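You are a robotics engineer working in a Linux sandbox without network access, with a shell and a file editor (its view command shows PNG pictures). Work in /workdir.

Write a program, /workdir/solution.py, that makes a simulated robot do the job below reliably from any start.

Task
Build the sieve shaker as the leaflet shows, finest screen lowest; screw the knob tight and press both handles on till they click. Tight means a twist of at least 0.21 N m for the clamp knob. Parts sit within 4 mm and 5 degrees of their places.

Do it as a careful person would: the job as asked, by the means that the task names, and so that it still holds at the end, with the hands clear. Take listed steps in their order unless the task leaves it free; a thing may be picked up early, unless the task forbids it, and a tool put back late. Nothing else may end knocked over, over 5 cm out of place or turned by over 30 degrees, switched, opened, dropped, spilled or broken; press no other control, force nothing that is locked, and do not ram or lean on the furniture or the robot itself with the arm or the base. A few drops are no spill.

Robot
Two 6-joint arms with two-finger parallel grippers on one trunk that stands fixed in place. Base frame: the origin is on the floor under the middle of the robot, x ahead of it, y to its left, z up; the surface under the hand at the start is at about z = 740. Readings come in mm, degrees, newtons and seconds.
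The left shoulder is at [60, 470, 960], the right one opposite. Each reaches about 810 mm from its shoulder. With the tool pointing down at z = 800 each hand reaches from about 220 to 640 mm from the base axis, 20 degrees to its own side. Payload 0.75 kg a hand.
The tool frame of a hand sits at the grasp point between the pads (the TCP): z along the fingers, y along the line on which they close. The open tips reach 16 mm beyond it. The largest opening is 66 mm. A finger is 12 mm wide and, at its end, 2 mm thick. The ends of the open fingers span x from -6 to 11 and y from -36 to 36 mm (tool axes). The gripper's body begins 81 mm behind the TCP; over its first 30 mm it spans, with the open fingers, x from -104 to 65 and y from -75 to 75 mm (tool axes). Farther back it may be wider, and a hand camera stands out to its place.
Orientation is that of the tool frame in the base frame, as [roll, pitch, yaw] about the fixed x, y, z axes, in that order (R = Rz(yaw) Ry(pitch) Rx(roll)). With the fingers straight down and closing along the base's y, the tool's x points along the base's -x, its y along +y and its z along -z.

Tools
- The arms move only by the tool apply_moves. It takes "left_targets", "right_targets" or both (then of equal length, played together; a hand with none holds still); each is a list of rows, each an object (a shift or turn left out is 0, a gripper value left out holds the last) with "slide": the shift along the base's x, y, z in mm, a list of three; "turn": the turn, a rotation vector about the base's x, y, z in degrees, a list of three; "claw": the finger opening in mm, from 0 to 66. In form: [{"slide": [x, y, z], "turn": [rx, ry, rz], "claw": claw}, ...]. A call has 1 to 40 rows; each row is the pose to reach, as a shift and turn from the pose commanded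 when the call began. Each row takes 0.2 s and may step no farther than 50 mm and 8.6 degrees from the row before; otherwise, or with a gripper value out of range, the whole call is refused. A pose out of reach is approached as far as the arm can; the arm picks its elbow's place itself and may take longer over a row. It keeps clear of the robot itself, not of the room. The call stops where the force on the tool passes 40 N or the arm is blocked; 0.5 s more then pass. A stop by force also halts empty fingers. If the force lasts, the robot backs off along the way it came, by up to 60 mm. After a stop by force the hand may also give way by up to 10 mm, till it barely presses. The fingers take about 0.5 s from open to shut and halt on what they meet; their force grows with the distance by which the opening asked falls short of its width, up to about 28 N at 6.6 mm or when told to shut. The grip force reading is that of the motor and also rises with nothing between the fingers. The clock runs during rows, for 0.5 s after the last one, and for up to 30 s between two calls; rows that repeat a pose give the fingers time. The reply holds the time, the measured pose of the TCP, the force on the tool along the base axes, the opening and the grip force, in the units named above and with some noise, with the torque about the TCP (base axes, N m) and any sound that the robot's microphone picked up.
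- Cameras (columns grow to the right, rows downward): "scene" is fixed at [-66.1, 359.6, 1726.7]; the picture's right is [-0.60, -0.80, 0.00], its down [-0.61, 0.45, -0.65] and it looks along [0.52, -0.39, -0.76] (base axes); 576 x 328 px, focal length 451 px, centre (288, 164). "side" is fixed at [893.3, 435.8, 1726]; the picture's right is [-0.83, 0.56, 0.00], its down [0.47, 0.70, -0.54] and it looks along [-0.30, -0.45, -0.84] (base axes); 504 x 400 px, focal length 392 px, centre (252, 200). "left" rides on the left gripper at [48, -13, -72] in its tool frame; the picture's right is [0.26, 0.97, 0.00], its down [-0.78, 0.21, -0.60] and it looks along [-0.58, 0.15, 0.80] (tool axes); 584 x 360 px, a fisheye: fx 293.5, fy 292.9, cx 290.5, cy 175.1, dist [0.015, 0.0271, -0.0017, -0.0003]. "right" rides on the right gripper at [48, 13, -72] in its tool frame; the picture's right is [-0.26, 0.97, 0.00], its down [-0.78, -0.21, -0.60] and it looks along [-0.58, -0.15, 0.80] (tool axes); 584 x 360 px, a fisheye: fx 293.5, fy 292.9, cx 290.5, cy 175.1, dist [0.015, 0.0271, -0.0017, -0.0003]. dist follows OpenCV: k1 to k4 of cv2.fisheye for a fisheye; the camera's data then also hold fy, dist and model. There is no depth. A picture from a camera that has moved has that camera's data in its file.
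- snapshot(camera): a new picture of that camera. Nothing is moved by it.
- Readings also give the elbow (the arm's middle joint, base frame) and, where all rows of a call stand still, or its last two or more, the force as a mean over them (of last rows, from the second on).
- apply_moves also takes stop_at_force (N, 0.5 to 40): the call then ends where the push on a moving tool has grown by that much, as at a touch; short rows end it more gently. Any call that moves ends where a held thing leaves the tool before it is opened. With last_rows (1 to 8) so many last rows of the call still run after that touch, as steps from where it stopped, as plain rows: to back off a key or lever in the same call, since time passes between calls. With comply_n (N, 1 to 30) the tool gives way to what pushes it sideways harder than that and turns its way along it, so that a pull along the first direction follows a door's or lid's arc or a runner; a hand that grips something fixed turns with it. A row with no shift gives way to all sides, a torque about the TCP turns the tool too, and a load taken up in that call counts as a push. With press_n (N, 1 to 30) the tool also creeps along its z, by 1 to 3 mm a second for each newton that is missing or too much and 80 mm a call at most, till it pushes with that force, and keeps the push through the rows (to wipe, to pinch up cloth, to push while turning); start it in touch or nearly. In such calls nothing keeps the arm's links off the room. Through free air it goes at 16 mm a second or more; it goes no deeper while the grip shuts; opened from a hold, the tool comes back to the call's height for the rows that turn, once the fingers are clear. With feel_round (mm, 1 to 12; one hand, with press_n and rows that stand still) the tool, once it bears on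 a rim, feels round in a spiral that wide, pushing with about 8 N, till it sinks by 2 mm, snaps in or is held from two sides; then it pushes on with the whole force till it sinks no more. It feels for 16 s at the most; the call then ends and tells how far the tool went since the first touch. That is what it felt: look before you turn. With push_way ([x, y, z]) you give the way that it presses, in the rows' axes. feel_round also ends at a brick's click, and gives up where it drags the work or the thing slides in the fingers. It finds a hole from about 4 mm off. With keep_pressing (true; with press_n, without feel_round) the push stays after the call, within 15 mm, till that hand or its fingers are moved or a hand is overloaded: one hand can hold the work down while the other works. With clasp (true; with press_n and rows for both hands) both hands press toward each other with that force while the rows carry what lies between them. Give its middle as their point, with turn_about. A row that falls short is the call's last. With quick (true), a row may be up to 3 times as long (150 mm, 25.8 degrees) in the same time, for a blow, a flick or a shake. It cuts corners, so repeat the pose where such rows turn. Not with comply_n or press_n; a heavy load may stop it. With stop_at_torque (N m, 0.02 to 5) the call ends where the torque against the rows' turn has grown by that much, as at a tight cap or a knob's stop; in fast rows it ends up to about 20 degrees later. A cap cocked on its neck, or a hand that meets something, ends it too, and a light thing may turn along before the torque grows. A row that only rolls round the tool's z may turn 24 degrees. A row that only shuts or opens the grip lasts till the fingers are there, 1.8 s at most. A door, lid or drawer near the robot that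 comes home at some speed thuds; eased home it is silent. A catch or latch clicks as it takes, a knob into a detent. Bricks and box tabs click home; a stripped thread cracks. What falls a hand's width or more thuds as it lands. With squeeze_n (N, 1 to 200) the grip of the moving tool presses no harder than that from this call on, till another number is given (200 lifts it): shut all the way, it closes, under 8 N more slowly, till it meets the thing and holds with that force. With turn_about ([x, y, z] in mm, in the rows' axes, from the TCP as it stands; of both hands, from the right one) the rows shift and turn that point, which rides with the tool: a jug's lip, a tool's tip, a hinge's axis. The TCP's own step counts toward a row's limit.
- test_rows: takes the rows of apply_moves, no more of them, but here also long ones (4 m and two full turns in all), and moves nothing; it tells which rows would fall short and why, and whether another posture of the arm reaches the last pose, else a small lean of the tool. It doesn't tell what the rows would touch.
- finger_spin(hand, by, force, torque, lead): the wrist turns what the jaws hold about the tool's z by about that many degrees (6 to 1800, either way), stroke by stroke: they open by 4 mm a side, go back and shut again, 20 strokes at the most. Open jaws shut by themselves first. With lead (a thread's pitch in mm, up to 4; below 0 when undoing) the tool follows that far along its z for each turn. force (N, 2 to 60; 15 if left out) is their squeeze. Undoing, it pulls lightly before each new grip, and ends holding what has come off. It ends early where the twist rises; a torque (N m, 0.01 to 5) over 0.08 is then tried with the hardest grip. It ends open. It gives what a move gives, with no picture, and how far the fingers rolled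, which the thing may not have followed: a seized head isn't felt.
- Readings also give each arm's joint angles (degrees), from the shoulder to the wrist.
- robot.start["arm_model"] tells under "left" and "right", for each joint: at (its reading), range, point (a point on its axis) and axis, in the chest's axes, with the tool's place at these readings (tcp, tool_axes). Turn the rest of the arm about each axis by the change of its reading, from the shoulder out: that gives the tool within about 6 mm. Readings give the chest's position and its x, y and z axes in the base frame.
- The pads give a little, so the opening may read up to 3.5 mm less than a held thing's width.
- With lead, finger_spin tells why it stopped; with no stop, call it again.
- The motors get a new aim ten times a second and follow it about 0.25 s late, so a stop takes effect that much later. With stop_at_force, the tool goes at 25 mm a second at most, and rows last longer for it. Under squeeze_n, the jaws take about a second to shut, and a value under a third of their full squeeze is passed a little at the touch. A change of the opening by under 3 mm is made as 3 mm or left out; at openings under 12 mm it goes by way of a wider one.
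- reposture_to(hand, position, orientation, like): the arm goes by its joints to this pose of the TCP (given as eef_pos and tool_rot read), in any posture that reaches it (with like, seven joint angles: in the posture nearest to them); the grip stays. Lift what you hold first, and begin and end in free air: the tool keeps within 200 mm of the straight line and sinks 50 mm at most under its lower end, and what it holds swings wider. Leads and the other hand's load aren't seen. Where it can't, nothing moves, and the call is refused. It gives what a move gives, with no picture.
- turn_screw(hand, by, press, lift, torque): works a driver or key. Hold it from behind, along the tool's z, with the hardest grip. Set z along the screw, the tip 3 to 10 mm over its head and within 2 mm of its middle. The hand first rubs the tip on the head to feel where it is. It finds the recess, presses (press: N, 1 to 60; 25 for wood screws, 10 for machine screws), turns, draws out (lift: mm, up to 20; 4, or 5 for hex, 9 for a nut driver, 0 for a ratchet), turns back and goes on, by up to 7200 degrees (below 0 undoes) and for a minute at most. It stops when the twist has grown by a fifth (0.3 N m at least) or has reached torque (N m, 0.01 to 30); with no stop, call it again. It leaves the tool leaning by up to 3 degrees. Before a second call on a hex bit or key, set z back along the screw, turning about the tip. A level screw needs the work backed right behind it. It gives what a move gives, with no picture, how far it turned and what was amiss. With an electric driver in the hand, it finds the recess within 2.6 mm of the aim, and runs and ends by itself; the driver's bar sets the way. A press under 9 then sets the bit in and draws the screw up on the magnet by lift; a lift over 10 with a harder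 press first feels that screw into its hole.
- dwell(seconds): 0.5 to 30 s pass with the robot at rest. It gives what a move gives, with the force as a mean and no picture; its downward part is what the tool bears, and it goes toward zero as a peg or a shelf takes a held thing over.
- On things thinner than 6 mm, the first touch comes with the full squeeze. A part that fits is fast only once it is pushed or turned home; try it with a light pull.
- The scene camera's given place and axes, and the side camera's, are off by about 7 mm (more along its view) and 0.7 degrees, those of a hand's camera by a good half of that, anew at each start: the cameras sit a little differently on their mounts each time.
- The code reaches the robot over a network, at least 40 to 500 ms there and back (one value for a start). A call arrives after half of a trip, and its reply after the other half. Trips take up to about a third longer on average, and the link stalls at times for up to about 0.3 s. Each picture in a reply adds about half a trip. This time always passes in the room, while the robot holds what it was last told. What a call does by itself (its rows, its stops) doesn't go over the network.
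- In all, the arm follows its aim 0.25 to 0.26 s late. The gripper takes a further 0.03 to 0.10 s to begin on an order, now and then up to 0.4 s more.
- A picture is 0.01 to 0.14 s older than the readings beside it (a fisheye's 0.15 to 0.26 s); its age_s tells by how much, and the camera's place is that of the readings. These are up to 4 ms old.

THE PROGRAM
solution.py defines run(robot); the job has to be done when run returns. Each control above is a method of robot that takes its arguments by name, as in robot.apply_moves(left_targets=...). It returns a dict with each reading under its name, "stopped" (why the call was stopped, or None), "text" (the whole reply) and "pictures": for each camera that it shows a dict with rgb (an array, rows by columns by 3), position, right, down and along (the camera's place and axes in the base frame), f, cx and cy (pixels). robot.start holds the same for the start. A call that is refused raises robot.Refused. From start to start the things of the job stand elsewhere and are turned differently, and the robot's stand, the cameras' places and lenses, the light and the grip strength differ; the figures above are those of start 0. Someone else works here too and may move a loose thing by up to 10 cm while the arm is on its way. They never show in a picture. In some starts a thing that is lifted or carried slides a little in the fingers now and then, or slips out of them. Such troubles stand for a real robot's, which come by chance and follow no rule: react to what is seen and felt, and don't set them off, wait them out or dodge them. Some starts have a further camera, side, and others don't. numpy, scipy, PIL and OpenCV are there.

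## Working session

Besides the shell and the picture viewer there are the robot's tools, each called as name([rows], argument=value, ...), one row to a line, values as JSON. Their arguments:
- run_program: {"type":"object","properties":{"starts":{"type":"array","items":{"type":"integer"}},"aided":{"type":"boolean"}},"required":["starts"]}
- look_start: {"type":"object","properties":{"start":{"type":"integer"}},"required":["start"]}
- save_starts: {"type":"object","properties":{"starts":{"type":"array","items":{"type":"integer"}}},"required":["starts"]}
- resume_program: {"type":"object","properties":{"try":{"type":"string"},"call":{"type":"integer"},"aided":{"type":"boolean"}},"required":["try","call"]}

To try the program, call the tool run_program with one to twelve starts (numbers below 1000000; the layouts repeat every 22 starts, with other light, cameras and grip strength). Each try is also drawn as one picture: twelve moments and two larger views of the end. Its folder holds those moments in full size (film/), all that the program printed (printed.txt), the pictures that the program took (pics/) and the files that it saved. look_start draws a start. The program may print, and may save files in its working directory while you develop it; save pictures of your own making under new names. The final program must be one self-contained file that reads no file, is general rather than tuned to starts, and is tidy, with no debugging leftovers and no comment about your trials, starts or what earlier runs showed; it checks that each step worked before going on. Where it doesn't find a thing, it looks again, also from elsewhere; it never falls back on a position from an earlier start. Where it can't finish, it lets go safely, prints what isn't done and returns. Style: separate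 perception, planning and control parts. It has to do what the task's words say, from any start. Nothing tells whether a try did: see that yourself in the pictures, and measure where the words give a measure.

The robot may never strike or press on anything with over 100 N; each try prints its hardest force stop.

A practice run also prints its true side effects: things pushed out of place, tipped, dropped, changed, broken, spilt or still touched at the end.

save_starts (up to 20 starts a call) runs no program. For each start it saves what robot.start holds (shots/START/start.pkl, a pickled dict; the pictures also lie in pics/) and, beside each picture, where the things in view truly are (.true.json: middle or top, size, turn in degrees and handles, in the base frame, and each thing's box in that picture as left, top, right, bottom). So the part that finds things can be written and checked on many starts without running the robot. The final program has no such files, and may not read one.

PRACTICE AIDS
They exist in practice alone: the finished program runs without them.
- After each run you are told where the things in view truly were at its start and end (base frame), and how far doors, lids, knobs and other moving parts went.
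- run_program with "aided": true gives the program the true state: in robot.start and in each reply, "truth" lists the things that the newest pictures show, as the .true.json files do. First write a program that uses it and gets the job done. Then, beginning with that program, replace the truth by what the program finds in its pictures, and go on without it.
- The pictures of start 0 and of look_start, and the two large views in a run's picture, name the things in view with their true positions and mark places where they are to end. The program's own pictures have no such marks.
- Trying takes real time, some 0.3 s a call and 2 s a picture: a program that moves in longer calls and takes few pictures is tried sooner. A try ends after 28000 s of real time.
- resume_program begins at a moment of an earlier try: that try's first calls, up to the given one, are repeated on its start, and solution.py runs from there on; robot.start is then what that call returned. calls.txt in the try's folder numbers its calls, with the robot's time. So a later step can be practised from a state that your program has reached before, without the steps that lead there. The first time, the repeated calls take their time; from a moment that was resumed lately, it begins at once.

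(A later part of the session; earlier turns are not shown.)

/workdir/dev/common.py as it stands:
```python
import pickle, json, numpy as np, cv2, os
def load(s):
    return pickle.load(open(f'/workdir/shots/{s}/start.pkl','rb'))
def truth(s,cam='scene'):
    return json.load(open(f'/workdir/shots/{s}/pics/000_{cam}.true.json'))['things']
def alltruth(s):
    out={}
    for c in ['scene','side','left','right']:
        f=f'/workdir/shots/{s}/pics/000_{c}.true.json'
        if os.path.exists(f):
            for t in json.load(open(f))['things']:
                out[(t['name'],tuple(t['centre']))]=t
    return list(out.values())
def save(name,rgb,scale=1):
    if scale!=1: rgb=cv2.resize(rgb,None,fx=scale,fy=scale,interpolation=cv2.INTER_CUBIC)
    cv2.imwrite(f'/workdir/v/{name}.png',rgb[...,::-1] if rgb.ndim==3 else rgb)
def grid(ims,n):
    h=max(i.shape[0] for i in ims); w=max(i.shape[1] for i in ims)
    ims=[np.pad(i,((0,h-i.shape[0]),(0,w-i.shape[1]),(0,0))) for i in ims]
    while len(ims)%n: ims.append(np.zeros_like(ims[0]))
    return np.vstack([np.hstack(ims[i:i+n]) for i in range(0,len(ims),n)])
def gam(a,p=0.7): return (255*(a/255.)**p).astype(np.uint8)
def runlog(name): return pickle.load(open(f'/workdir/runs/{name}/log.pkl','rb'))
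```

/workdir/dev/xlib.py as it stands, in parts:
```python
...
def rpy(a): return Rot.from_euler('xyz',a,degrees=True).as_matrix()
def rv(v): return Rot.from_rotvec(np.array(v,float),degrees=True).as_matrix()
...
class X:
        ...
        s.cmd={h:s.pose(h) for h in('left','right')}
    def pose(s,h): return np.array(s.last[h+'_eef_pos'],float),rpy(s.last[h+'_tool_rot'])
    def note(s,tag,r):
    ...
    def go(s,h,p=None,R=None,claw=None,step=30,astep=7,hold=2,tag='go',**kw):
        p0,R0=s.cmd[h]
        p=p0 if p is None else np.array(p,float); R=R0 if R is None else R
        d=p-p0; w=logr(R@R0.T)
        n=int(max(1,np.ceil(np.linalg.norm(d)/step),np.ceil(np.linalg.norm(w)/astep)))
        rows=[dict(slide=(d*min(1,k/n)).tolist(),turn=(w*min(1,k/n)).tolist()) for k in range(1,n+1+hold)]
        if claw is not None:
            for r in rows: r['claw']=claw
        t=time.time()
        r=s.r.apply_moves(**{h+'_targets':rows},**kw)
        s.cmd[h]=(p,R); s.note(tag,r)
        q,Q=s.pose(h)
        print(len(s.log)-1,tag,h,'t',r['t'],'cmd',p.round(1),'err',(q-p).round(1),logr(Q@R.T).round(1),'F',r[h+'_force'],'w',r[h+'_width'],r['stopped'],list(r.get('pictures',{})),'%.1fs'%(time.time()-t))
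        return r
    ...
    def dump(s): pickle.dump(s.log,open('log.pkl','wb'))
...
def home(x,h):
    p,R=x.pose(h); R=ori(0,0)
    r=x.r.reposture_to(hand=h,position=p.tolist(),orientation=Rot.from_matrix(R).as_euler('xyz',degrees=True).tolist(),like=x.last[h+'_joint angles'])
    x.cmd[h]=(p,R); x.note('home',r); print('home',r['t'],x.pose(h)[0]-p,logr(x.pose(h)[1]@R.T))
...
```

View /workdir/v/a.png

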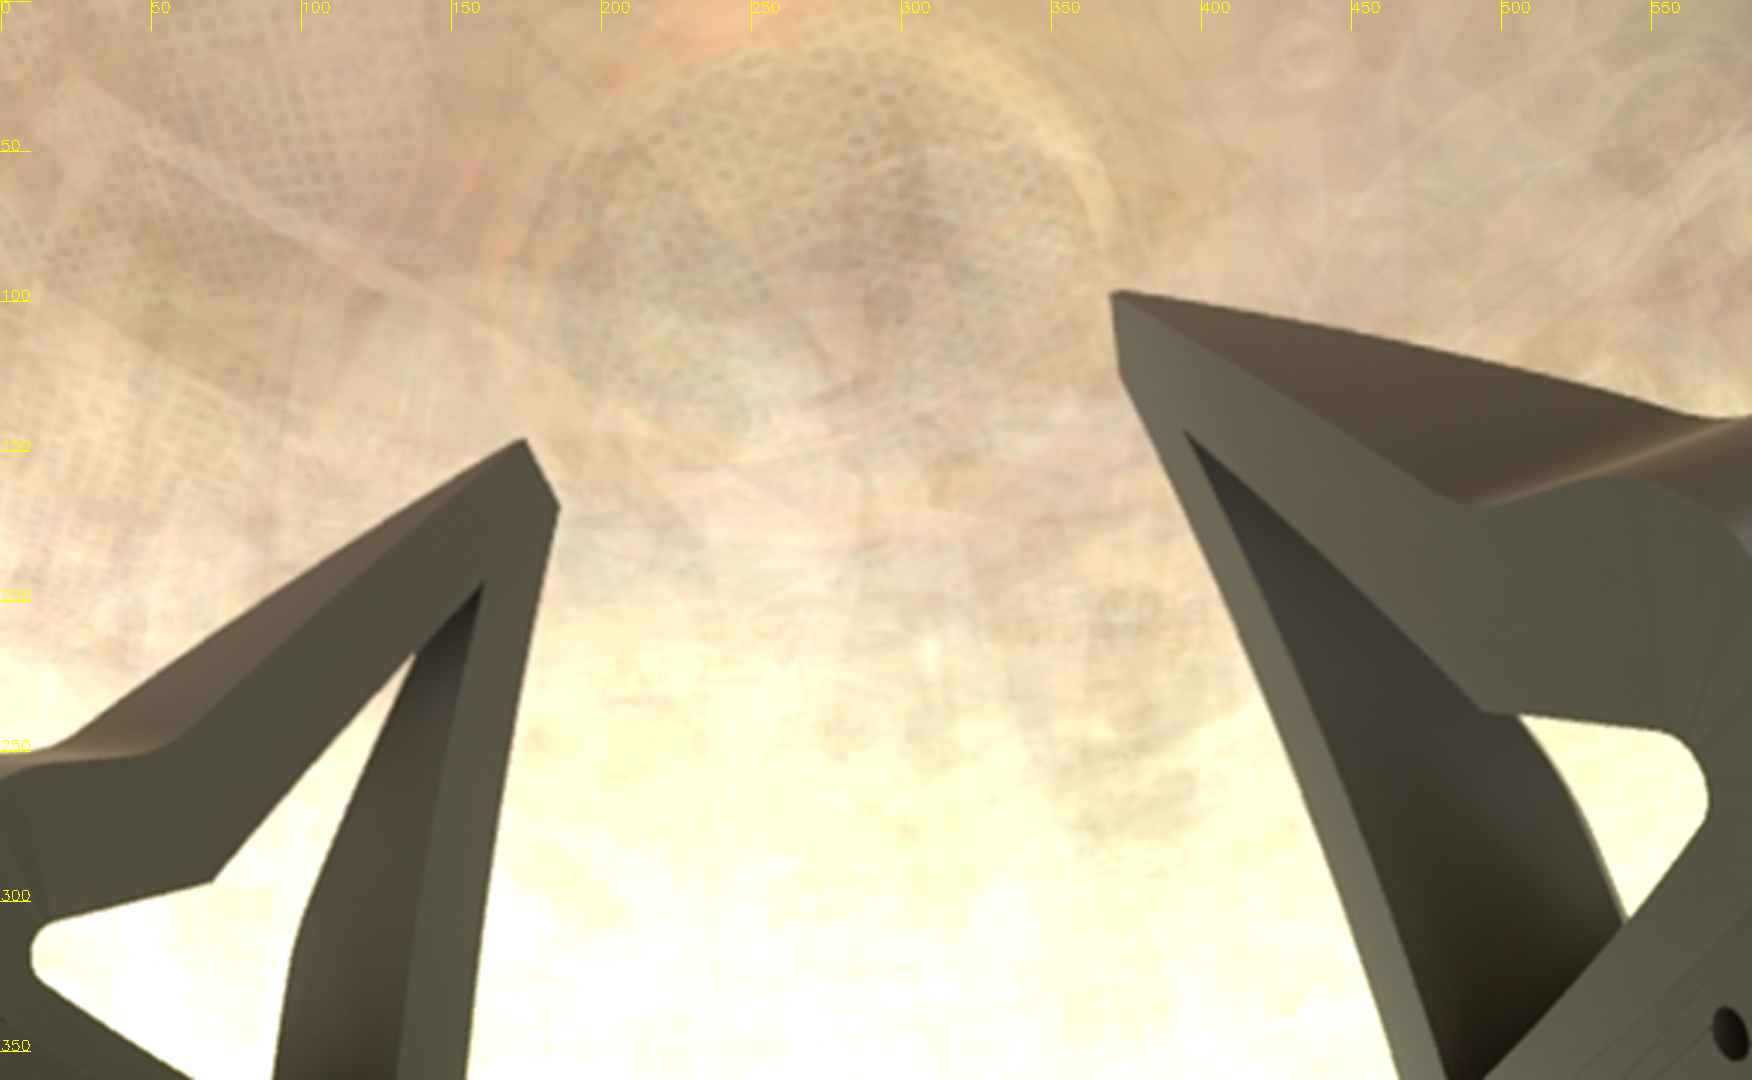

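View /workdir/v/b.png

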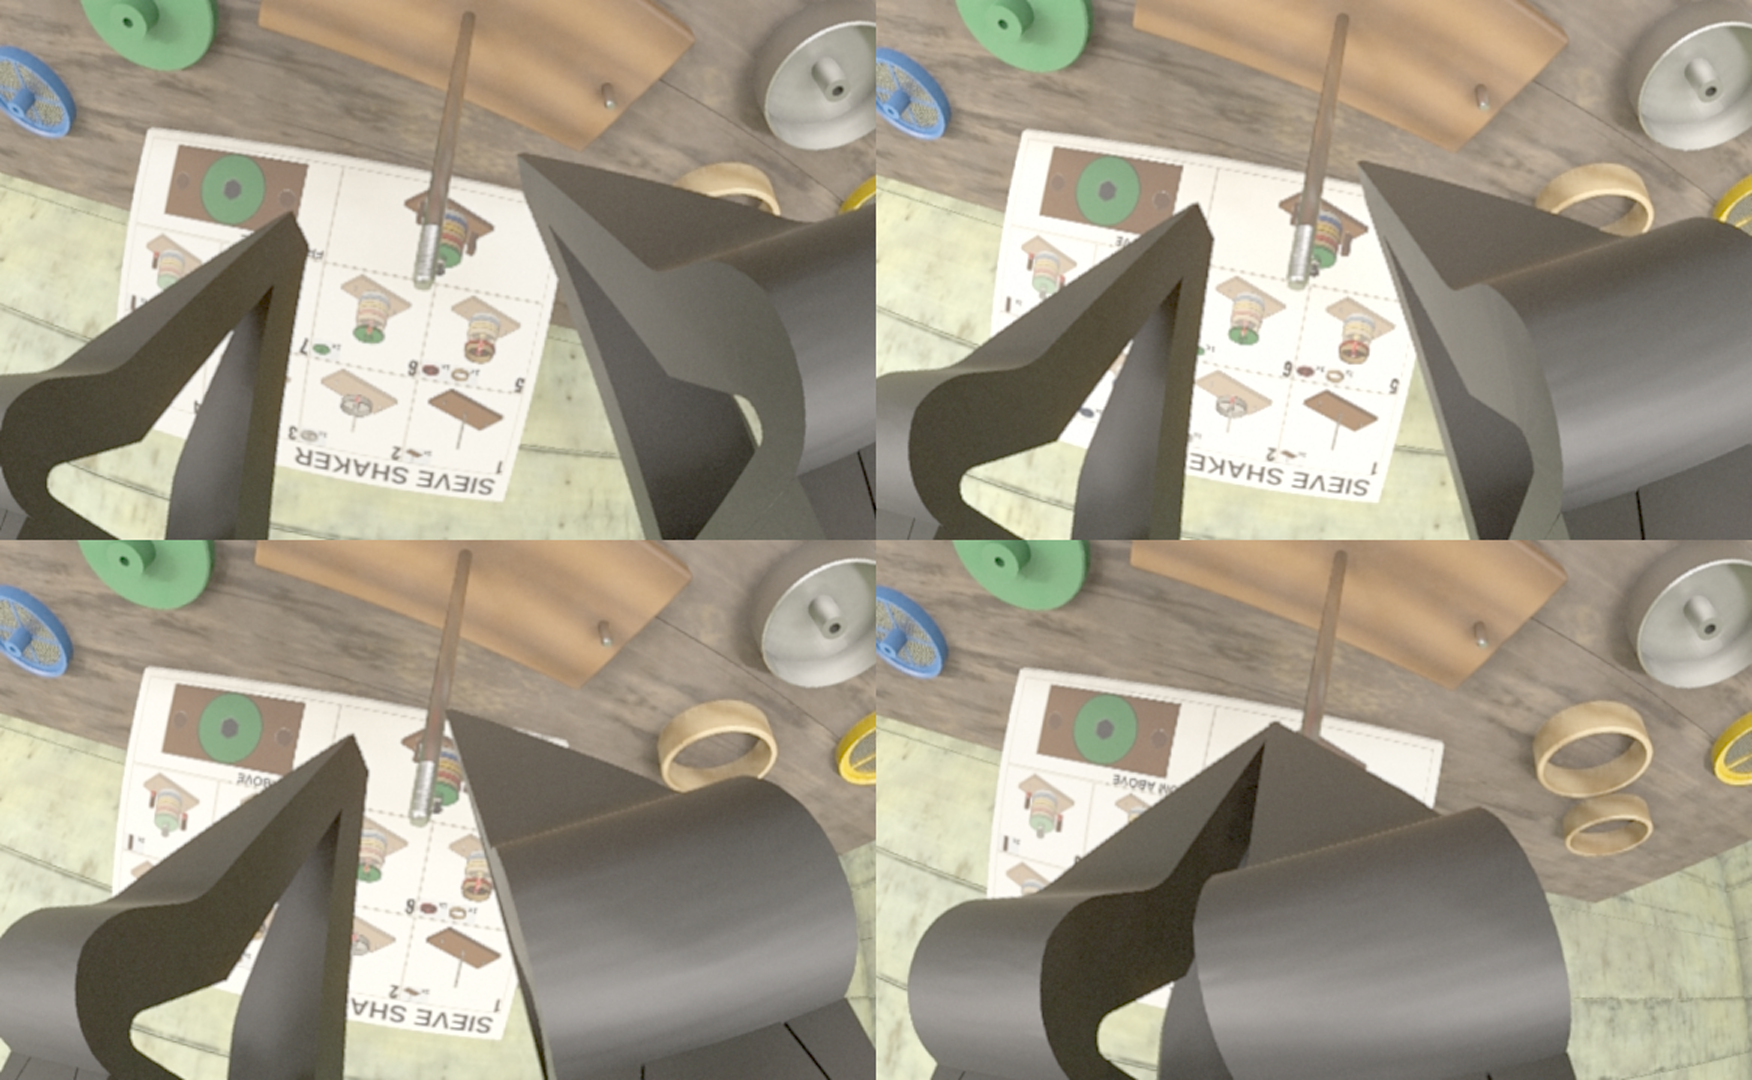

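```bash
cd /workdir/dev; cat > vis0.py <<'E'
from common import *
from xlib import *
from scipy.optimize import least_squares
np.set_printoptions(precision=2,suppress=True,linewidth=200)
class View:
    def __init__(s,pic):
        s.rgb=pic['rgb']; s.h,s.w=s.rgb.shape[:2]
        s.f=np.array([pic['f'],pic.get('fy',pic['f'])]); s.c=np.array([pic['cx'],pic['cy']])+OFFC
        s.k=np.array(pic['dist'],float) if pic.get('model')=='fisheye' else None
        M=np.column_stack([pic['right'],pic['down'],pic['along']]).astype(float); u,_,vt=np.linalg.svd(M); s.R=u@vt; s.p=np.array(pic['position'],float)
        s._F=None
    def proj(s,P):
        r=np.maximum(np.hypot(P[...,0],P[...,1]),1e-9)
        if s.k is None: g=1/np.maximum(P[...,2],1e-3)
        else:
            t=np.minimum(np.arctan2(r,P[...,2]),1.6); t2=t*t; g=t*(1+t2*(s.k[0]+t2*(s.k[1]+t2*(s.k[2]+t2*s.k[3]))))/r
        return P[...,:2]*g[...,None]*s.f+s.c
    def rays(s,uv):
        m=(np.asarray(uv,float)-s.c)/s.f; d=np.maximum(np.linalg.norm(m,axis=-1),1e-9)
        if s.k is None: t=np.arctan(d)
        else:
            T=np.linspace(0,1.6,2000); T2=T*T; t=np.interp(d,T*(1+T2*(s.k[0]+T2*(s.k[1]+T2*(s.k[2]+T2*s.k[3])))),T)
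        return np.concatenate([m*(np.sin(t)/d)[...,None],np.cos(t)[...,None]],-1)
    @property
    def F(s):
        if s._F is None:
            a=np.log(cv2.GaussianBlur(s.rgb.astype(np.float32),(0,0),0.7)+25)
            s._F=np.dstack([a.mean(2),2*(a[...,0]-a[...,1]),2*(a[...,1]-a[...,2])])
        return s._F
    def sample(s,img,uv):
        return cv2.remap(img,uv[...,0].astype(np.float32),uv[...,1].astype(np.float32),cv2.INTER_CUBIC,borderMode=cv2.BORDER_REPLICATE)
    def edges(s,uv,n,L,st=0.5):
        d=np.arange(-L-1,L+1.01,st); prof=s.sample(s.F,uv[:,None]+n[:,None]*d[None,:,None])
        t=np.c_[-n[:,1],n[:,0]]
        for k in(-1,1): prof=prof+s.sample(s.F,(uv+k*t)[:,None]+n[:,None]*d[None,:,None])
        g=np.linalg.norm(prof[:,2:]-prof[:,:-2],axis=2)/3/(2*st); d=d[1:-1]
        pk=(g[:,1:-1]>=g[:,2:])&(g[:,1:-1]>g[:,:-2]); sc=np.where(pk,np.sqrt(g[:,1:-1])*np.exp(-.5*(d[1:-1]/(0.7*L))**2),0)
        j=sc.argmax(1)+1; i=np.arange(len(uv)); a,b,c=g[i,j-1],g[i,j],g[i,j+1]
        off=d[j]+st*np.clip(.5*(a-c)/np.minimum(a-2*b+c,-1e-9),-1,1)
        return off,np.where(sc.max(1)>0,b,0)
OFFC=0.0
def mount(start,h):
    v=View(start['pictures'][h]); R=rpy(start[h+'_tool_rot']); return R.T@v.R, R.T@(v.p-start[h+'_eef_pos'])
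E
python3 -c "
from vis0 import *
for i in range(4):
  s=load(i)
  for h in('right','left'): R,p=mount(s,h); print(p,R.T.ravel().round(3),View(s['pictures'][h]).f,View(s['pictures'][h]).c,s['pictures'][h]['dist'])
s=load(0); v=View(s['pictures']['right']); R,p=mount(s,'right')
for y,pts in((33,[(370.3,97.7),(373.3,124),(466,359),(487,167),(540,159),(575,175),(395,143),(494,237),(553,243),(568,265),(483,359)]),(-33,[(174.5,146),(186,169),(155,359),(57,248),(10,255),(161,194),(70.5,293.5),(18,307),(10,320),(65,359),(132,359)])):
    d=v.rays(np.array(pts))@R.T; P=p+d*((y-p[1])/d[:,1])[:,None]; print(P[:,[0,2]].T)
"
```

```text
[ 49.17  12.54 -72.43] [-0.26  0.97 -0.   -0.78 -0.21 -0.6  -0.58 -0.15  0.8 ] [293.5 292.9] [290.5 175.1] [ 0.01  0.03 -0.   -0.  ]
[ 49.42 -12.97 -72.57] [ 0.26  0.97 -0.   -0.78  0.2  -0.6  -0.58  0.15  0.8 ] [293.5 292.9] [290.5 175.1] [ 0.01  0.03 -0.   -0.  ]
[ 48.47  12.62 -72.55] [-0.26  0.97  0.   -0.78 -0.2  -0.6  -0.58 -0.15  0.8 ] [293.5 292.9] [290.5 175.1] [ 0.01  0.03 -0.   -0.  ]
[ 48.49 -13.18 -72.75] [ 0.26  0.97  0.   -0.78  0.21 -0.6  -0.58  0.15  0.8 ] [293.5 292.9] [290.5 175.1] [ 0.01  0.03 -0.   -0.  ]
[ 48.57  12.68 -72.6 ] [-0.26  0.97  0.   -0.78 -0.2  -0.6  -0.58 -0.15  0.8 ] [293.5 292.9] [290.5 175.1] [ 0.01  0.03 -0.   -0.  ]
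[ 48.25 -13.66 -72.36] [ 0.26  0.97 -0.   -0.78  0.21 -0.6  -0.58  0.15  0.8 ] [293.5 292.9] [290.5 175.1] [ 0.01  0.03 -0.   -0.  ]
[ 47.94  12.73 -72.34] [-0.26  0.97 -0.   -0.78 -0.21 -0.6  -0.58 -0.15  0.8 ] [293.5 292.9] [290.5 175.1] [ 0.01  0.03 -0.   -0.  ]
[ 47.56 -12.33 -72.57] [ 0.26  0.97 -0.   -0.78  0.2  -0.6  -0.58  0.15  0.8 ] [293.5 292.9] [290.5 175.1] [ 0.01  0.03 -0.   -0.  ]
[[  0.1  -12.84 -17.51  23.89  31.38  32.94  -2.17  15.47  24.98  24.96  -7.52]
 [ 36.45  37.69 -57.71 -44.89 -53.8  -58.43   4.04 -50.24 -59.38 -62.2  -60.87]]
[[ 15.88   7.2   -5.35  27.74  33.71  11.72  21.18  28.33  28.45  16.93   1.75]
 [  1.62   1.16 -54.39 -49.03 -55.74 -16.46 -53.62 -61.03 -63.32 -63.76 -57.2 ]]
```

```bash
cd /workdir/dev; python3 -c "
from vis0 import *
L=runlog('005_start0')
for h in('right','left'):
  M=[]
  for i,r in enumerate(L):
    if h in r.get('pictures',{}):
        R,p=mount(dict(L[i-1],pictures=r['pictures']),h); M.append(np.r_[p,R.T.ravel()*100])
  print(np.mean(M,0).round(2),np.std(M,0)[:6])
s=load(0); v=View(s['pictures']['right']); R,p=mount(s,'right')
A=np.array([(370.3,97.7),(373.3,124),(487,167),(395,143),(494,237)]); B=np.array([(174.5,146),(186,169),(57,248),(161,194),(70.5,293.5)])
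def un(pts,y,x):
    d=v.rays(np.array(pts))@(rv(x[1:])@R).T; q=p+[0,x[0],0]; return (q+d*((y-q[1])/d[:,1])[:,None])[:,[0,2]]
r=least_squares(lambda x:np.r_[(un(A,33,x)-un(B,-33,x)).ravel(),x[1:]*.2],np.zeros(4)); print(r.x,r.fun)
for y,pts in((33,[(370.3,97.7),(373.3,124),(466,359),(487,167),(540,159),(575,175),(395,143),(494,237),(553,243),(568,265),(483,359)]),(-33,[(174.5,146),(186,169),(155,359),(57,248),(10,255),(161,194),(70.5,293.5),(18,307),(10,320),(65,359),(132,359)])):
    print(un(pts,y,r.x).T)
# w=35 and 20 silhouettes of the +y finger: outer corners
def tri(obs,sg):
    A_=np.zeros((3,3)); b=np.zeros(3)
    for w,uv in obs:
        d=v.rays(np.array(uv,float))@(rv(r.x[1:])@R).T; o=p+[0,r.x[0]-sg*w/2,0]; M=np.eye(3)-np.outer(d,d); A_+=M; b+=M@o
    return np.linalg.solve(A_,b)
print('outer concave',tri([(66,(570,139.5)),(35,((1615-876)/1.5,236/1.5)),(20,(680/1.5,(788-540)/1.5)),(0,((1435-876)/1.5,(812-540)/1.5))],1))
print('bulge',tri([(20,(855/1.5,(920-540)/1.5)),(0,((1565-876)/1.5,(960-540)/1.5))],1))
"
```

```text
[ 48.52  13.03 -72.71 -25.62  96.66  -0.1  -77.52 -20.61 -59.71 -57.74 -15.22  80.21] [0.22 0.32 0.21 0.07 0.02 0.07]
[ 48.42 -13.39 -72.79  25.56  96.68  -0.13 -77.62  20.44 -59.64 -57.63  15.35  80.27] [0.38 0.3  0.32 0.07 0.02 0.06]
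[-0.98 -2.82 -0.   -1.91] [ 0.28  0.78  0.83  0.21  0.15 -1.07 -0.03 -0.13 -1.11 -1.47 -0.56 -0.   -0.38]
[[ 11.43   2.17 -11.32  25.9   32.48  33.8    7.32  17.94  26.15  25.98  -3.27]
 [ 11.76  11.22 -59.92 -47.34 -55.24 -59.6  -10.09 -52.42 -60.66 -63.37 -62.6 ]]
[[ 11.15   1.34  -9.2   25.75  32.05   7.35  19.04  26.66  26.83  14.98  -1.35]
 [ 10.98  11.01 -51.35 -46.27 -53.34  -9.96 -50.96 -58.71 -61.04 -61.4  -54.43]]
outer concave [ 25.64  18.25 -45.33]
bulge [ 31.07  19.49 -63.99]
```

```bash
cd /workdir/dev; cat >> vis0.py <<'E'
def emaps(v,sig=1.5):
    if not hasattr(v,'_M'): v._M={}
    if sig not in v._M:
        gx=cv2.Sobel(v.F,cv2.CV_32F,1,0,scale=1/8); gy=cv2.Sobel(v.F,cv2.CV_32F,0,1,scale=1/8)
        J=[cv2.GaussianBlur((a*b).sum(2),(0,0),1.0) for a,b in((gx,gx),(gx,gy),(gy,gy))]; out=[]
        for k in range(8):
            c,s=np.cos(k*np.pi/8),np.sin(k*np.pi/8); e=c*c*J[0]+2*c*s*J[1]+s*s*J[2]; t=J[0]+J[2]-e
            g=np.maximum(e-2*t,0)/(e+t+0.04**2); out.append(cv2.GaussianBlur(g,(0,0),sig))
        v._M[sig]=np.array(out)
    return v._M[sig]
def normals(v,P,T):
    uv=v.proj(P); t=v.proj(P+0.05*T)-uv; t/=np.maximum(np.linalg.norm(t,axis=-1,keepdims=True),1e-9)
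    return uv,np.stack([-t[...,1],t[...,0]],-1)
def inside(v,uv,m=2): return (uv[...,0]>m)&(uv[...,0]<v.w-1-m)&(uv[...,1]>m)&(uv[...,1]<v.h-1-m)
def escore(v,uv,n,sig=1.5):
    k=np.round(np.arctan2(n[...,1],n[...,0])*8/np.pi).astype(int)%8; ins=inside(v,uv,0); u=np.round(uv).astype(int)*ins[...,None]
    return emaps(v,sig)[k,u[...,1],u[...,0]]*ins
def draw(v,uv,img=None,col=(0,255,0),s=3):
    if img is None: img=cv2.resize(gam(v.rgb),None,fx=s,fy=s,interpolation=cv2.INTER_CUBIC)
    for u in uv[inside(v,uv,0)]: cv2.circle(img,tuple(np.round((u+.5)*s-.5).astype(int).tolist()),1,col,-1)
    return img
MP={'right':np.array([48.5,13.1,-72.7]),'left':np.array([48.5,-13.1,-72.7])}
def _mr(s):
    M=np.array([[-.2559*s,.9667,0],[-.7757,-.2053*s,-.5968],[-.5769,-.1528*s,.8024]]).T; u,_,vt=np.linalg.svd(M); return u@vt
MR={'right':_mr(1),'left':_mr(-1)}
E
cat > fing.py <<'E'
from vis0 import *
# vertices (x, y beyond w/2, z)
V0=dict(a=(10,.5,14),b=(-1,.5,14),c=(-13,.5,-58),d=(25.5,.5,-47),A=(10,2.5,14),D=(25.5,18,-46),e=(6,.5,-8),f=(18,.5,-52),g=(-4,.5,-60),h=(26,.5,-60.5),i=(26,.5,-63.5),j=(13,.5,-63))
SEG=[('a','b',.15,.85,4),('b','c',.03,.85,24),('A','D',.03,.85,24),('e','f',.1,.95,16),('e','g',.1,.8,10),('f','h',.15,.75,8),('i','j',.15,.8,8)]
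K=list(V0)
def pts(V,w,h):
    P=[];T=[];I=[]
    for si,sg in enumerate((1,-1)):
        near=(sg==1)==(h=='right')
        for k,(a,b,t0,t1,n) in enumerate(SEG):
            if near and w<45 and a in 'aefi': continue
            if near and w<33 and a=='b': continue
            A=V[si,K.index(a)];B=V[si,K.index(b)]
            t=np.linspace(t0,t1,n)[:,None]; P.append((A+(B-A)*t+[0,w/2,0])*[1,sg,1]); T.append(np.tile((B-A)*[1,sg,1],(n,1))/np.linalg.norm(B-A))
    return np.vstack(P),np.vstack(T)
def cam(P,h,x,vec=False): return (P-(0 if vec else MP[h]+x[:3]))@(rv(x[3:])@MR[h])
if __name__=='__main__':
  G=[]
  for s in range(40):
    st=load(s)
    for h in('right','left'):
        g=dict(h=h,s=s,obs=[(66.,View(st['pictures'][h]))],x=np.zeros(6))
        if s<3:
            L=runlog('005_start%d'%s)
            g['obs']+=[(L[i-1][h+'_width'],View(r['pictures'][h])) for i,r in enumerate(L) if h in r.get('pictures',{}) and r['tag'] in('w66','w50','w35','w20')]
            del L
        if s<14: G.append(g)
  V=np.array([[V0[k] for k in K]]*2,float); Vi=V.copy()
  D=np.stack(np.meshgrid(*[np.arange(-6,6.1,.75)]*3),-1).reshape(-1,3)
  for rnd in range(3):
    for g in G:
        sc=0
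        for w,v in g['obs'][:2]:
            P,T=pts(V,w,g['h']); uv,n=normals(v,(P-MP[g['h']]-D[:,None])@MR[g['h']],T@MR[g['h']]); sc=sc+escore(v,uv,n,3 if rnd<2 else 1.5).mean(1)
        g['x']=np.r_[D[(sc-0.0005*(D**2).sum(1)).argmax()],0,0,0]; g['sc']=sc.max()/len(g['obs'][:2])
    for Ls in (12,8,5,3,2):
        for g in G:
            g['C']=[]
            for w,v in g['obs']:
                P,T=pts(V,w,g['h']); uv,n=normals(v,cam(P,g['h'],g['x']),cam(T,g['h'],g['x'],1)); off,st=v.edges(uv,n,Ls)
                g['C'].append((uv+n*off[:,None],n,inside(v,uv,4)*st/(st+.04)))
        def res(g,x,V): return np.concatenate([((v.proj(cam(pts(V,w,g['h'])[0],g['h'],x))-q)*n).sum(1)*wt for (w,v),(q,n,wt) in zip(g['obs'],g['C'])])
        nv=V.size; N=nv+6*len(G); H=np.zeros((N,N)); b=np.zeros(N); allr=[]
        for gi,g in enumerate(G):
            r=res(g,g['x'],V); allr.append(r); W=1/(1+(r/(Ls/5))**2)**2/4
            J=np.array([(res(g,g['x'],V+1e-4*e.reshape(V.shape))-r)/1e-4 for e in np.eye(nv)]+[(res(g,g['x']+1e-4*e,V)-r)/1e-4 for e in np.eye(6)]).T
            ix=np.r_[:nv,nv+6*gi+np.arange(6)]; H[np.ix_(ix,ix)]+=J.T@(J*W[:,None]); b[ix]+=J.T@(W*r)
        pr=np.r_[np.full(nv,1/3.**2),np.tile(1/np.array([2.5,2.5,2.5,.3,.3,.3])**2,len(G))]; cur=np.r_[(V-Vi).ravel(),np.concatenate([g['x'] for g in G])]
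        d=-np.linalg.solve(H+np.diag(pr),b+pr*cur); V=V+d[:nv].reshape(V.shape)
        for gi,g in enumerate(G): g['x']=g['x']+d[nv+6*gi:nv+6*gi+6]
    print(rnd,np.median(abs(np.concatenate(allr))))
  for i,k in enumerate(K): print(k,V[0,i],V[1,i])
  for g in G[:12]: print(g['s'],g['h'],g['x'],round(g['sc'],2))
  X_=np.array([g['x'] for g in G]); print(X_.mean(0),X_.std(0))
  np.save('V.npy',V)
  save('a',grid([draw(v,v.proj(cam(pts(V,w,g['h'])[0],g['h'],g['x'])),s=1.5) for g in G[:6] for w,v in g['obs'][1:2]],2))
E
time python3 fing.py
```

```text
0 0.29672140298215527
1 0.20367256302305659
2 0.19372357837384235
a [ 9.99 -0.44 13.76] [ 9.99  0.29 13.65]
b [ 0.56 -0.37 14.15] [ 0.79  0.38 13.89]
c [-22.91   6.   -54.02] [-22.59   6.42 -54.13]
d [ 25.5   0.5 -47. ] [ 25.5   0.5 -47. ]
A [10.19  2.2  13.91] [10.31  2.57 14.09]
D [ 22.3   25.39 -43.61] [ 22.39  25.58 -43.57]
e [ 4.05  1.57 -3.89] [ 4.33  2.07 -3.95]
f [ 12.81   5.33 -45.58] [ 13.12   5.64 -45.89]
g [-13.39   5.97 -56.31] [-13.42   6.37 -56.2 ]
h [ 26.97   3.39 -59.92] [ 26.53   5.69 -59.82]
i [ 26.85   5.84 -58.1 ] [ 27.88   4.55 -59.29]
j [ 14.03   7.37 -57.6 ] [ 16.19   8.18 -57.4 ]
0 right [-1.42  4.36  4.01 -0.07  0.27 -0.03] 0.62
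0 left [-0.73  1.91 -2.85  0.07  0.18 -0.08] 0.66
1 right [-1.6   0.52 -2.92 -0.18 -0.04  0.05] 0.55
1 left [-1.75 -0.35 -1.08  0.06  0.15  0.  ] 0.62
2 right [ 5.44  0.61 -7.01  0.07 -0.07 -0.07] 0.57
2 left [ 3.02  2.91 -0.92  0.2   0.24 -0.07] 0.6
3 right [ 0.86 -1.15 -2.88 -0.21 -0.03  0.17] 0.48
3 left [1.62 1.43 0.18 0.01 0.16 0.07] 0.55
4 right [ 0.9  -1.88 -0.02  0.14 -0.11 -0.18] 0.57
4 left [-2.    3.06 -2.23  0.02 -0.1  -0.09] 0.54
5 right [ 4.72  2.97 -6.09 -0.14 -0.01 -0.01] 0.6
5 left [ 3.54 -0.06 -6.38  0.02 -0.05 -0.06] 0.45
[ 1.14  0.14 -1.54 -0.   -0.01  0.  ] [2.6  2.22 3.4  0.12 0.12 0.1 ]
real	0m33.574s
user	0m47.729s
sys	0m1.495s
```

View /workdir/v/a.png

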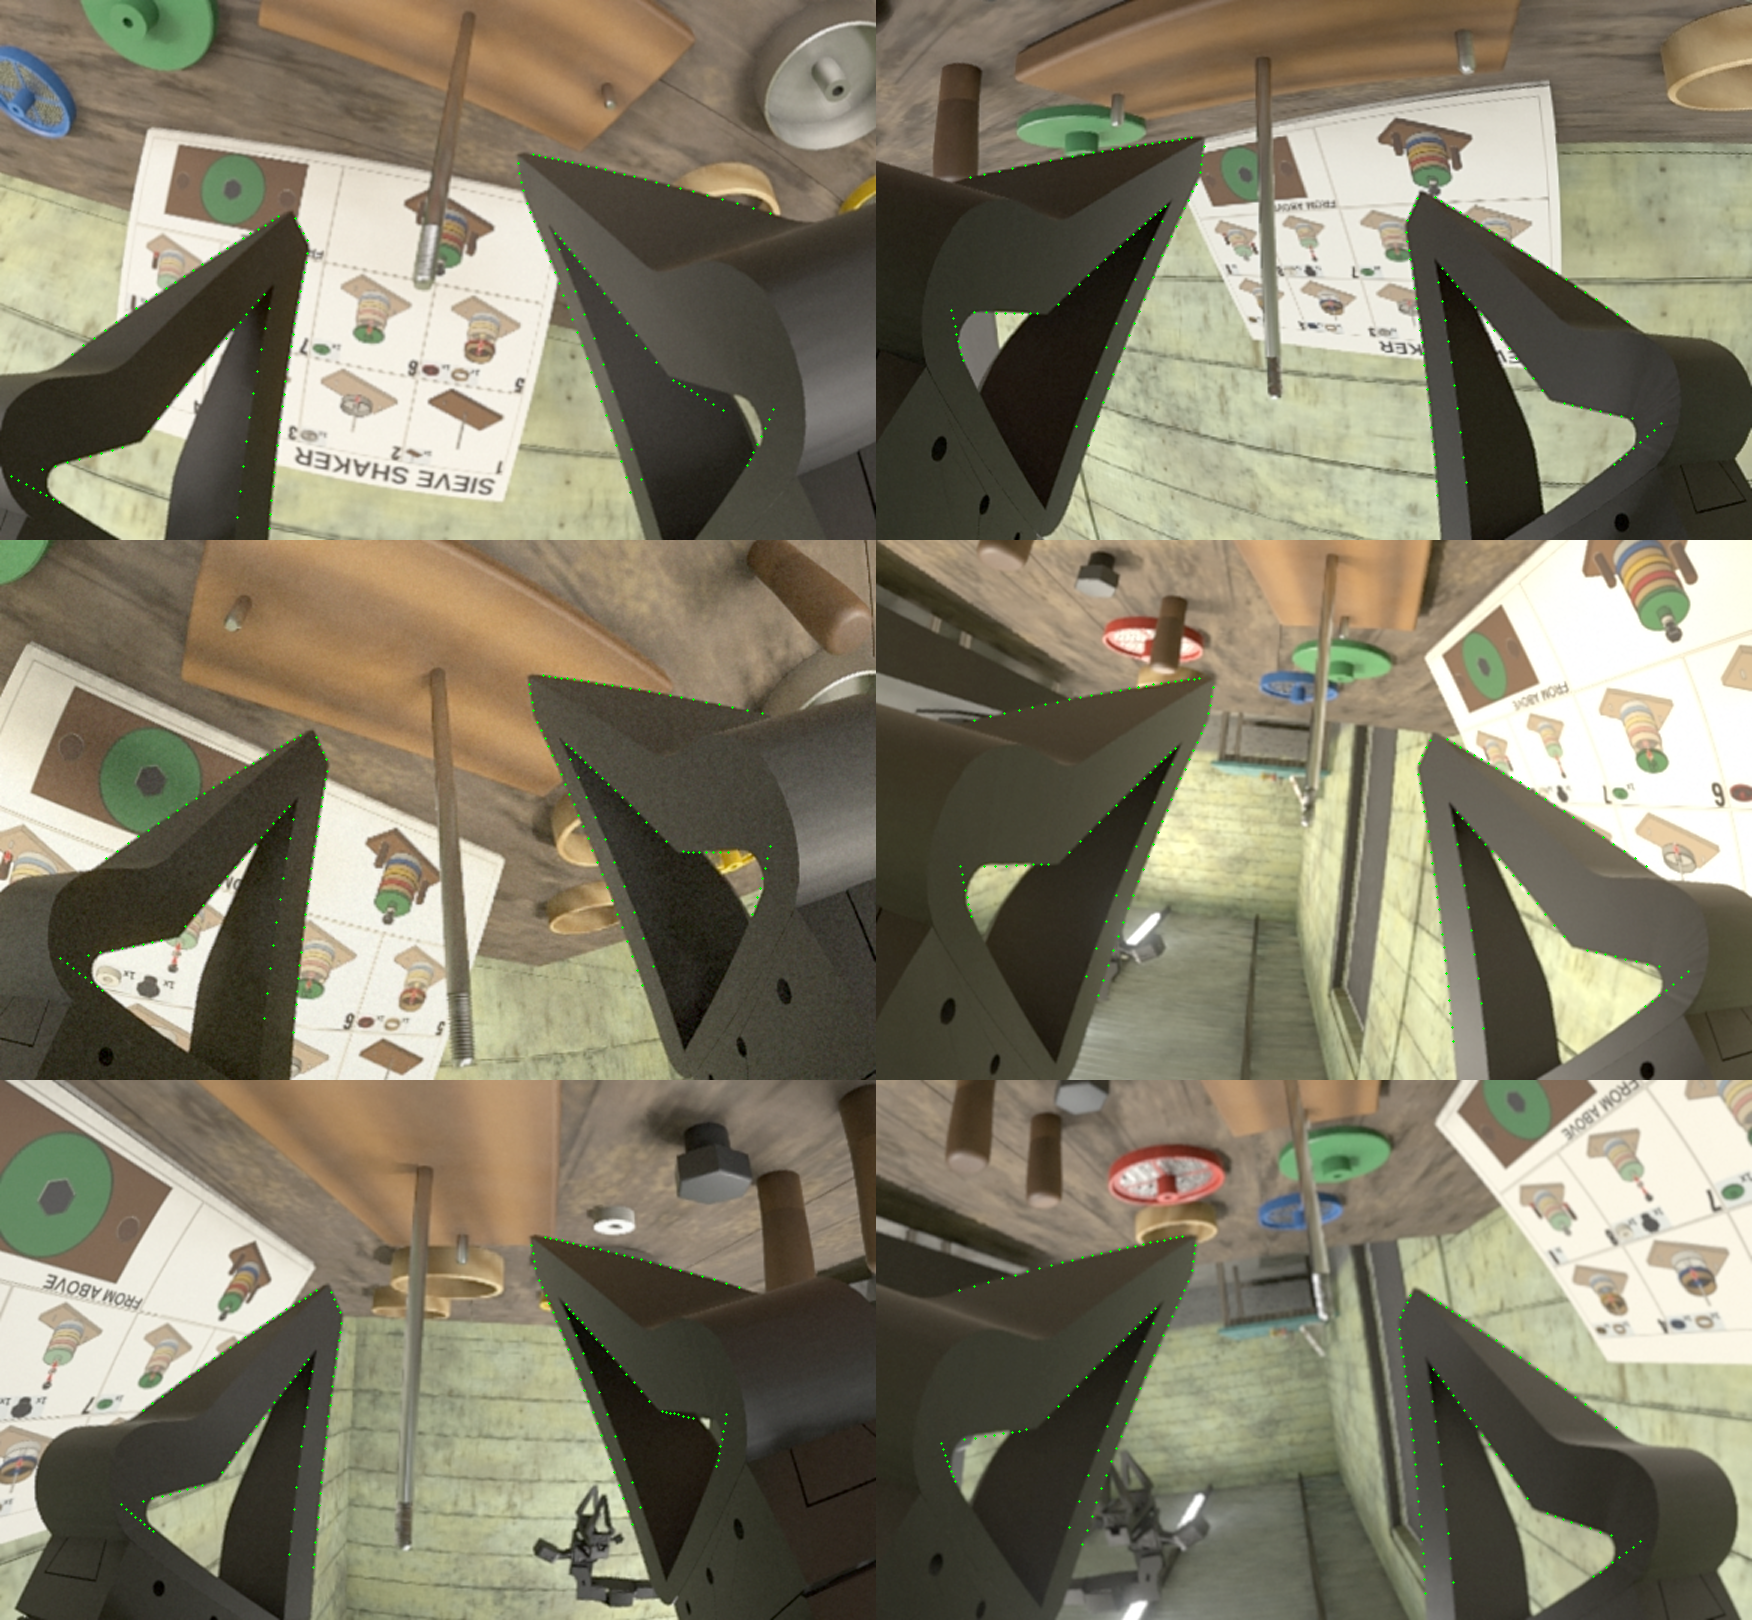

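```bash
cd /workdir/dev; python3 - <<'E'
s=open('fing.py').read()
s=s.replace("V0=dict(a=(10,.5,14),b=(-1,.5,14),c=(-13,.5,-58),d=(25.5,.5,-47),A=(10,2.5,14),D=(25.5,18,-46),e=(6,.5,-8),f=(18,.5,-52),g=(-4,.5,-60),h=(26,.5,-60.5),i=(26,.5,-63.5),j=(13,.5,-63))",
"V0=dict(a=(9,0,15.3),b=(-.4,0,15.5),c=(-23.8,6.2,-52.5),A=(9.1,2.4,15.5),D=(21.2,25.5,-42),e=(3.1,1.8,-2.4),f=(11.9,5.5,-44.2))")
s=s.replace(",('e','g',.1,.8,10),('f','h',.15,.75,8),('i','j',.15,.8,8)]","]").replace("V[si,","V[0,").replace("]]*2,float)","]],float)").replace("if s<14: G.append(g)","G.append(g)").replace(",V[1,i])",")").replace("np.full(nv,1/3.**2)","np.full(nv,1/10.**2)").replace("range(3):\n    for g in G:\n        sc=0","range(2):\n    for g in G:\n        sc=0").replace("(-6,6.1,.75)","(-9,9.1,1.)").replace("3 if rnd<2 else 1.5","3").replace("(12,8,5,3,2)","(10,6,4,3,2,2)")
s=s.replace("np.save('V.npy',V)","np.save('V.npy',V); pickle.dump({(g['s'],g['h']):g['x'] for g in G},open('mounts.pkl','wb')); print(sorted(round(float(g['sc']),2) for g in G)[:10],abs(X_).max(0))")
open('fing.py','w').write(s)
E
time python3 fing.py
```

```text
0 0.17472568769444635
1 0.17658524782196847
a [ 8.99 -0.12 14.97]
b [-0.87 -0.12 15.14]
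c [-25.25   6.65 -51.94]
A [ 8.57  2.31 15.35]
D [ 20.02  26.83 -41.65]
e [ 2.51  1.81 -2.53]
f [ 10.76   6.07 -44.37]
0 right [-3.14  4.68  5.73 -0.13  0.19 -0.08] 0.56
0 left [-2.46  2.   -1.14 -0.08  0.12 -0.13] 0.54
1 right [-3.4   0.94 -1.33 -0.14 -0.03  0.02] 0.46
1 left [-3.41 -0.3   0.44 -0.14  0.1  -0.02] 0.52
2 right [ 3.79  0.95 -5.48  0.07 -0.13 -0.11] 0.52
2 left [ 1.46  3.02  0.78  0.04  0.1  -0.09] 0.47
3 right [-0.97 -0.72 -0.94 -0.13 -0.07  0.13] 0.42
3 left [-0.    1.65  1.6  -0.1   0.11  0.09] 0.43
4 right [-0.91 -1.45  1.12  0.12 -0.04 -0.18] 0.47
4 left [-3.75  3.34 -1.1  -0.06 -0.06 -0.06] 0.43
5 right [ 2.86  3.38 -4.16 -0.07 -0.02 -0.04] 0.49
5 left [ 1.91  0.35 -5.09 -0.06 -0.05 -0.02] 0.43
[ 0.    0.49  0.   -0.03  0.    0.01] [2.7  2.3  3.16 0.07 0.06 0.11]
[0.38, 0.39, 0.4, 0.4, 0.4, 0.41, 0.41, 0.41, 0.41, 0.41] [7.38 6.26 6.09 0.18 0.19 0.27]
real	0m32.895s
user	0m31.384s
sys	0m1.684s
```

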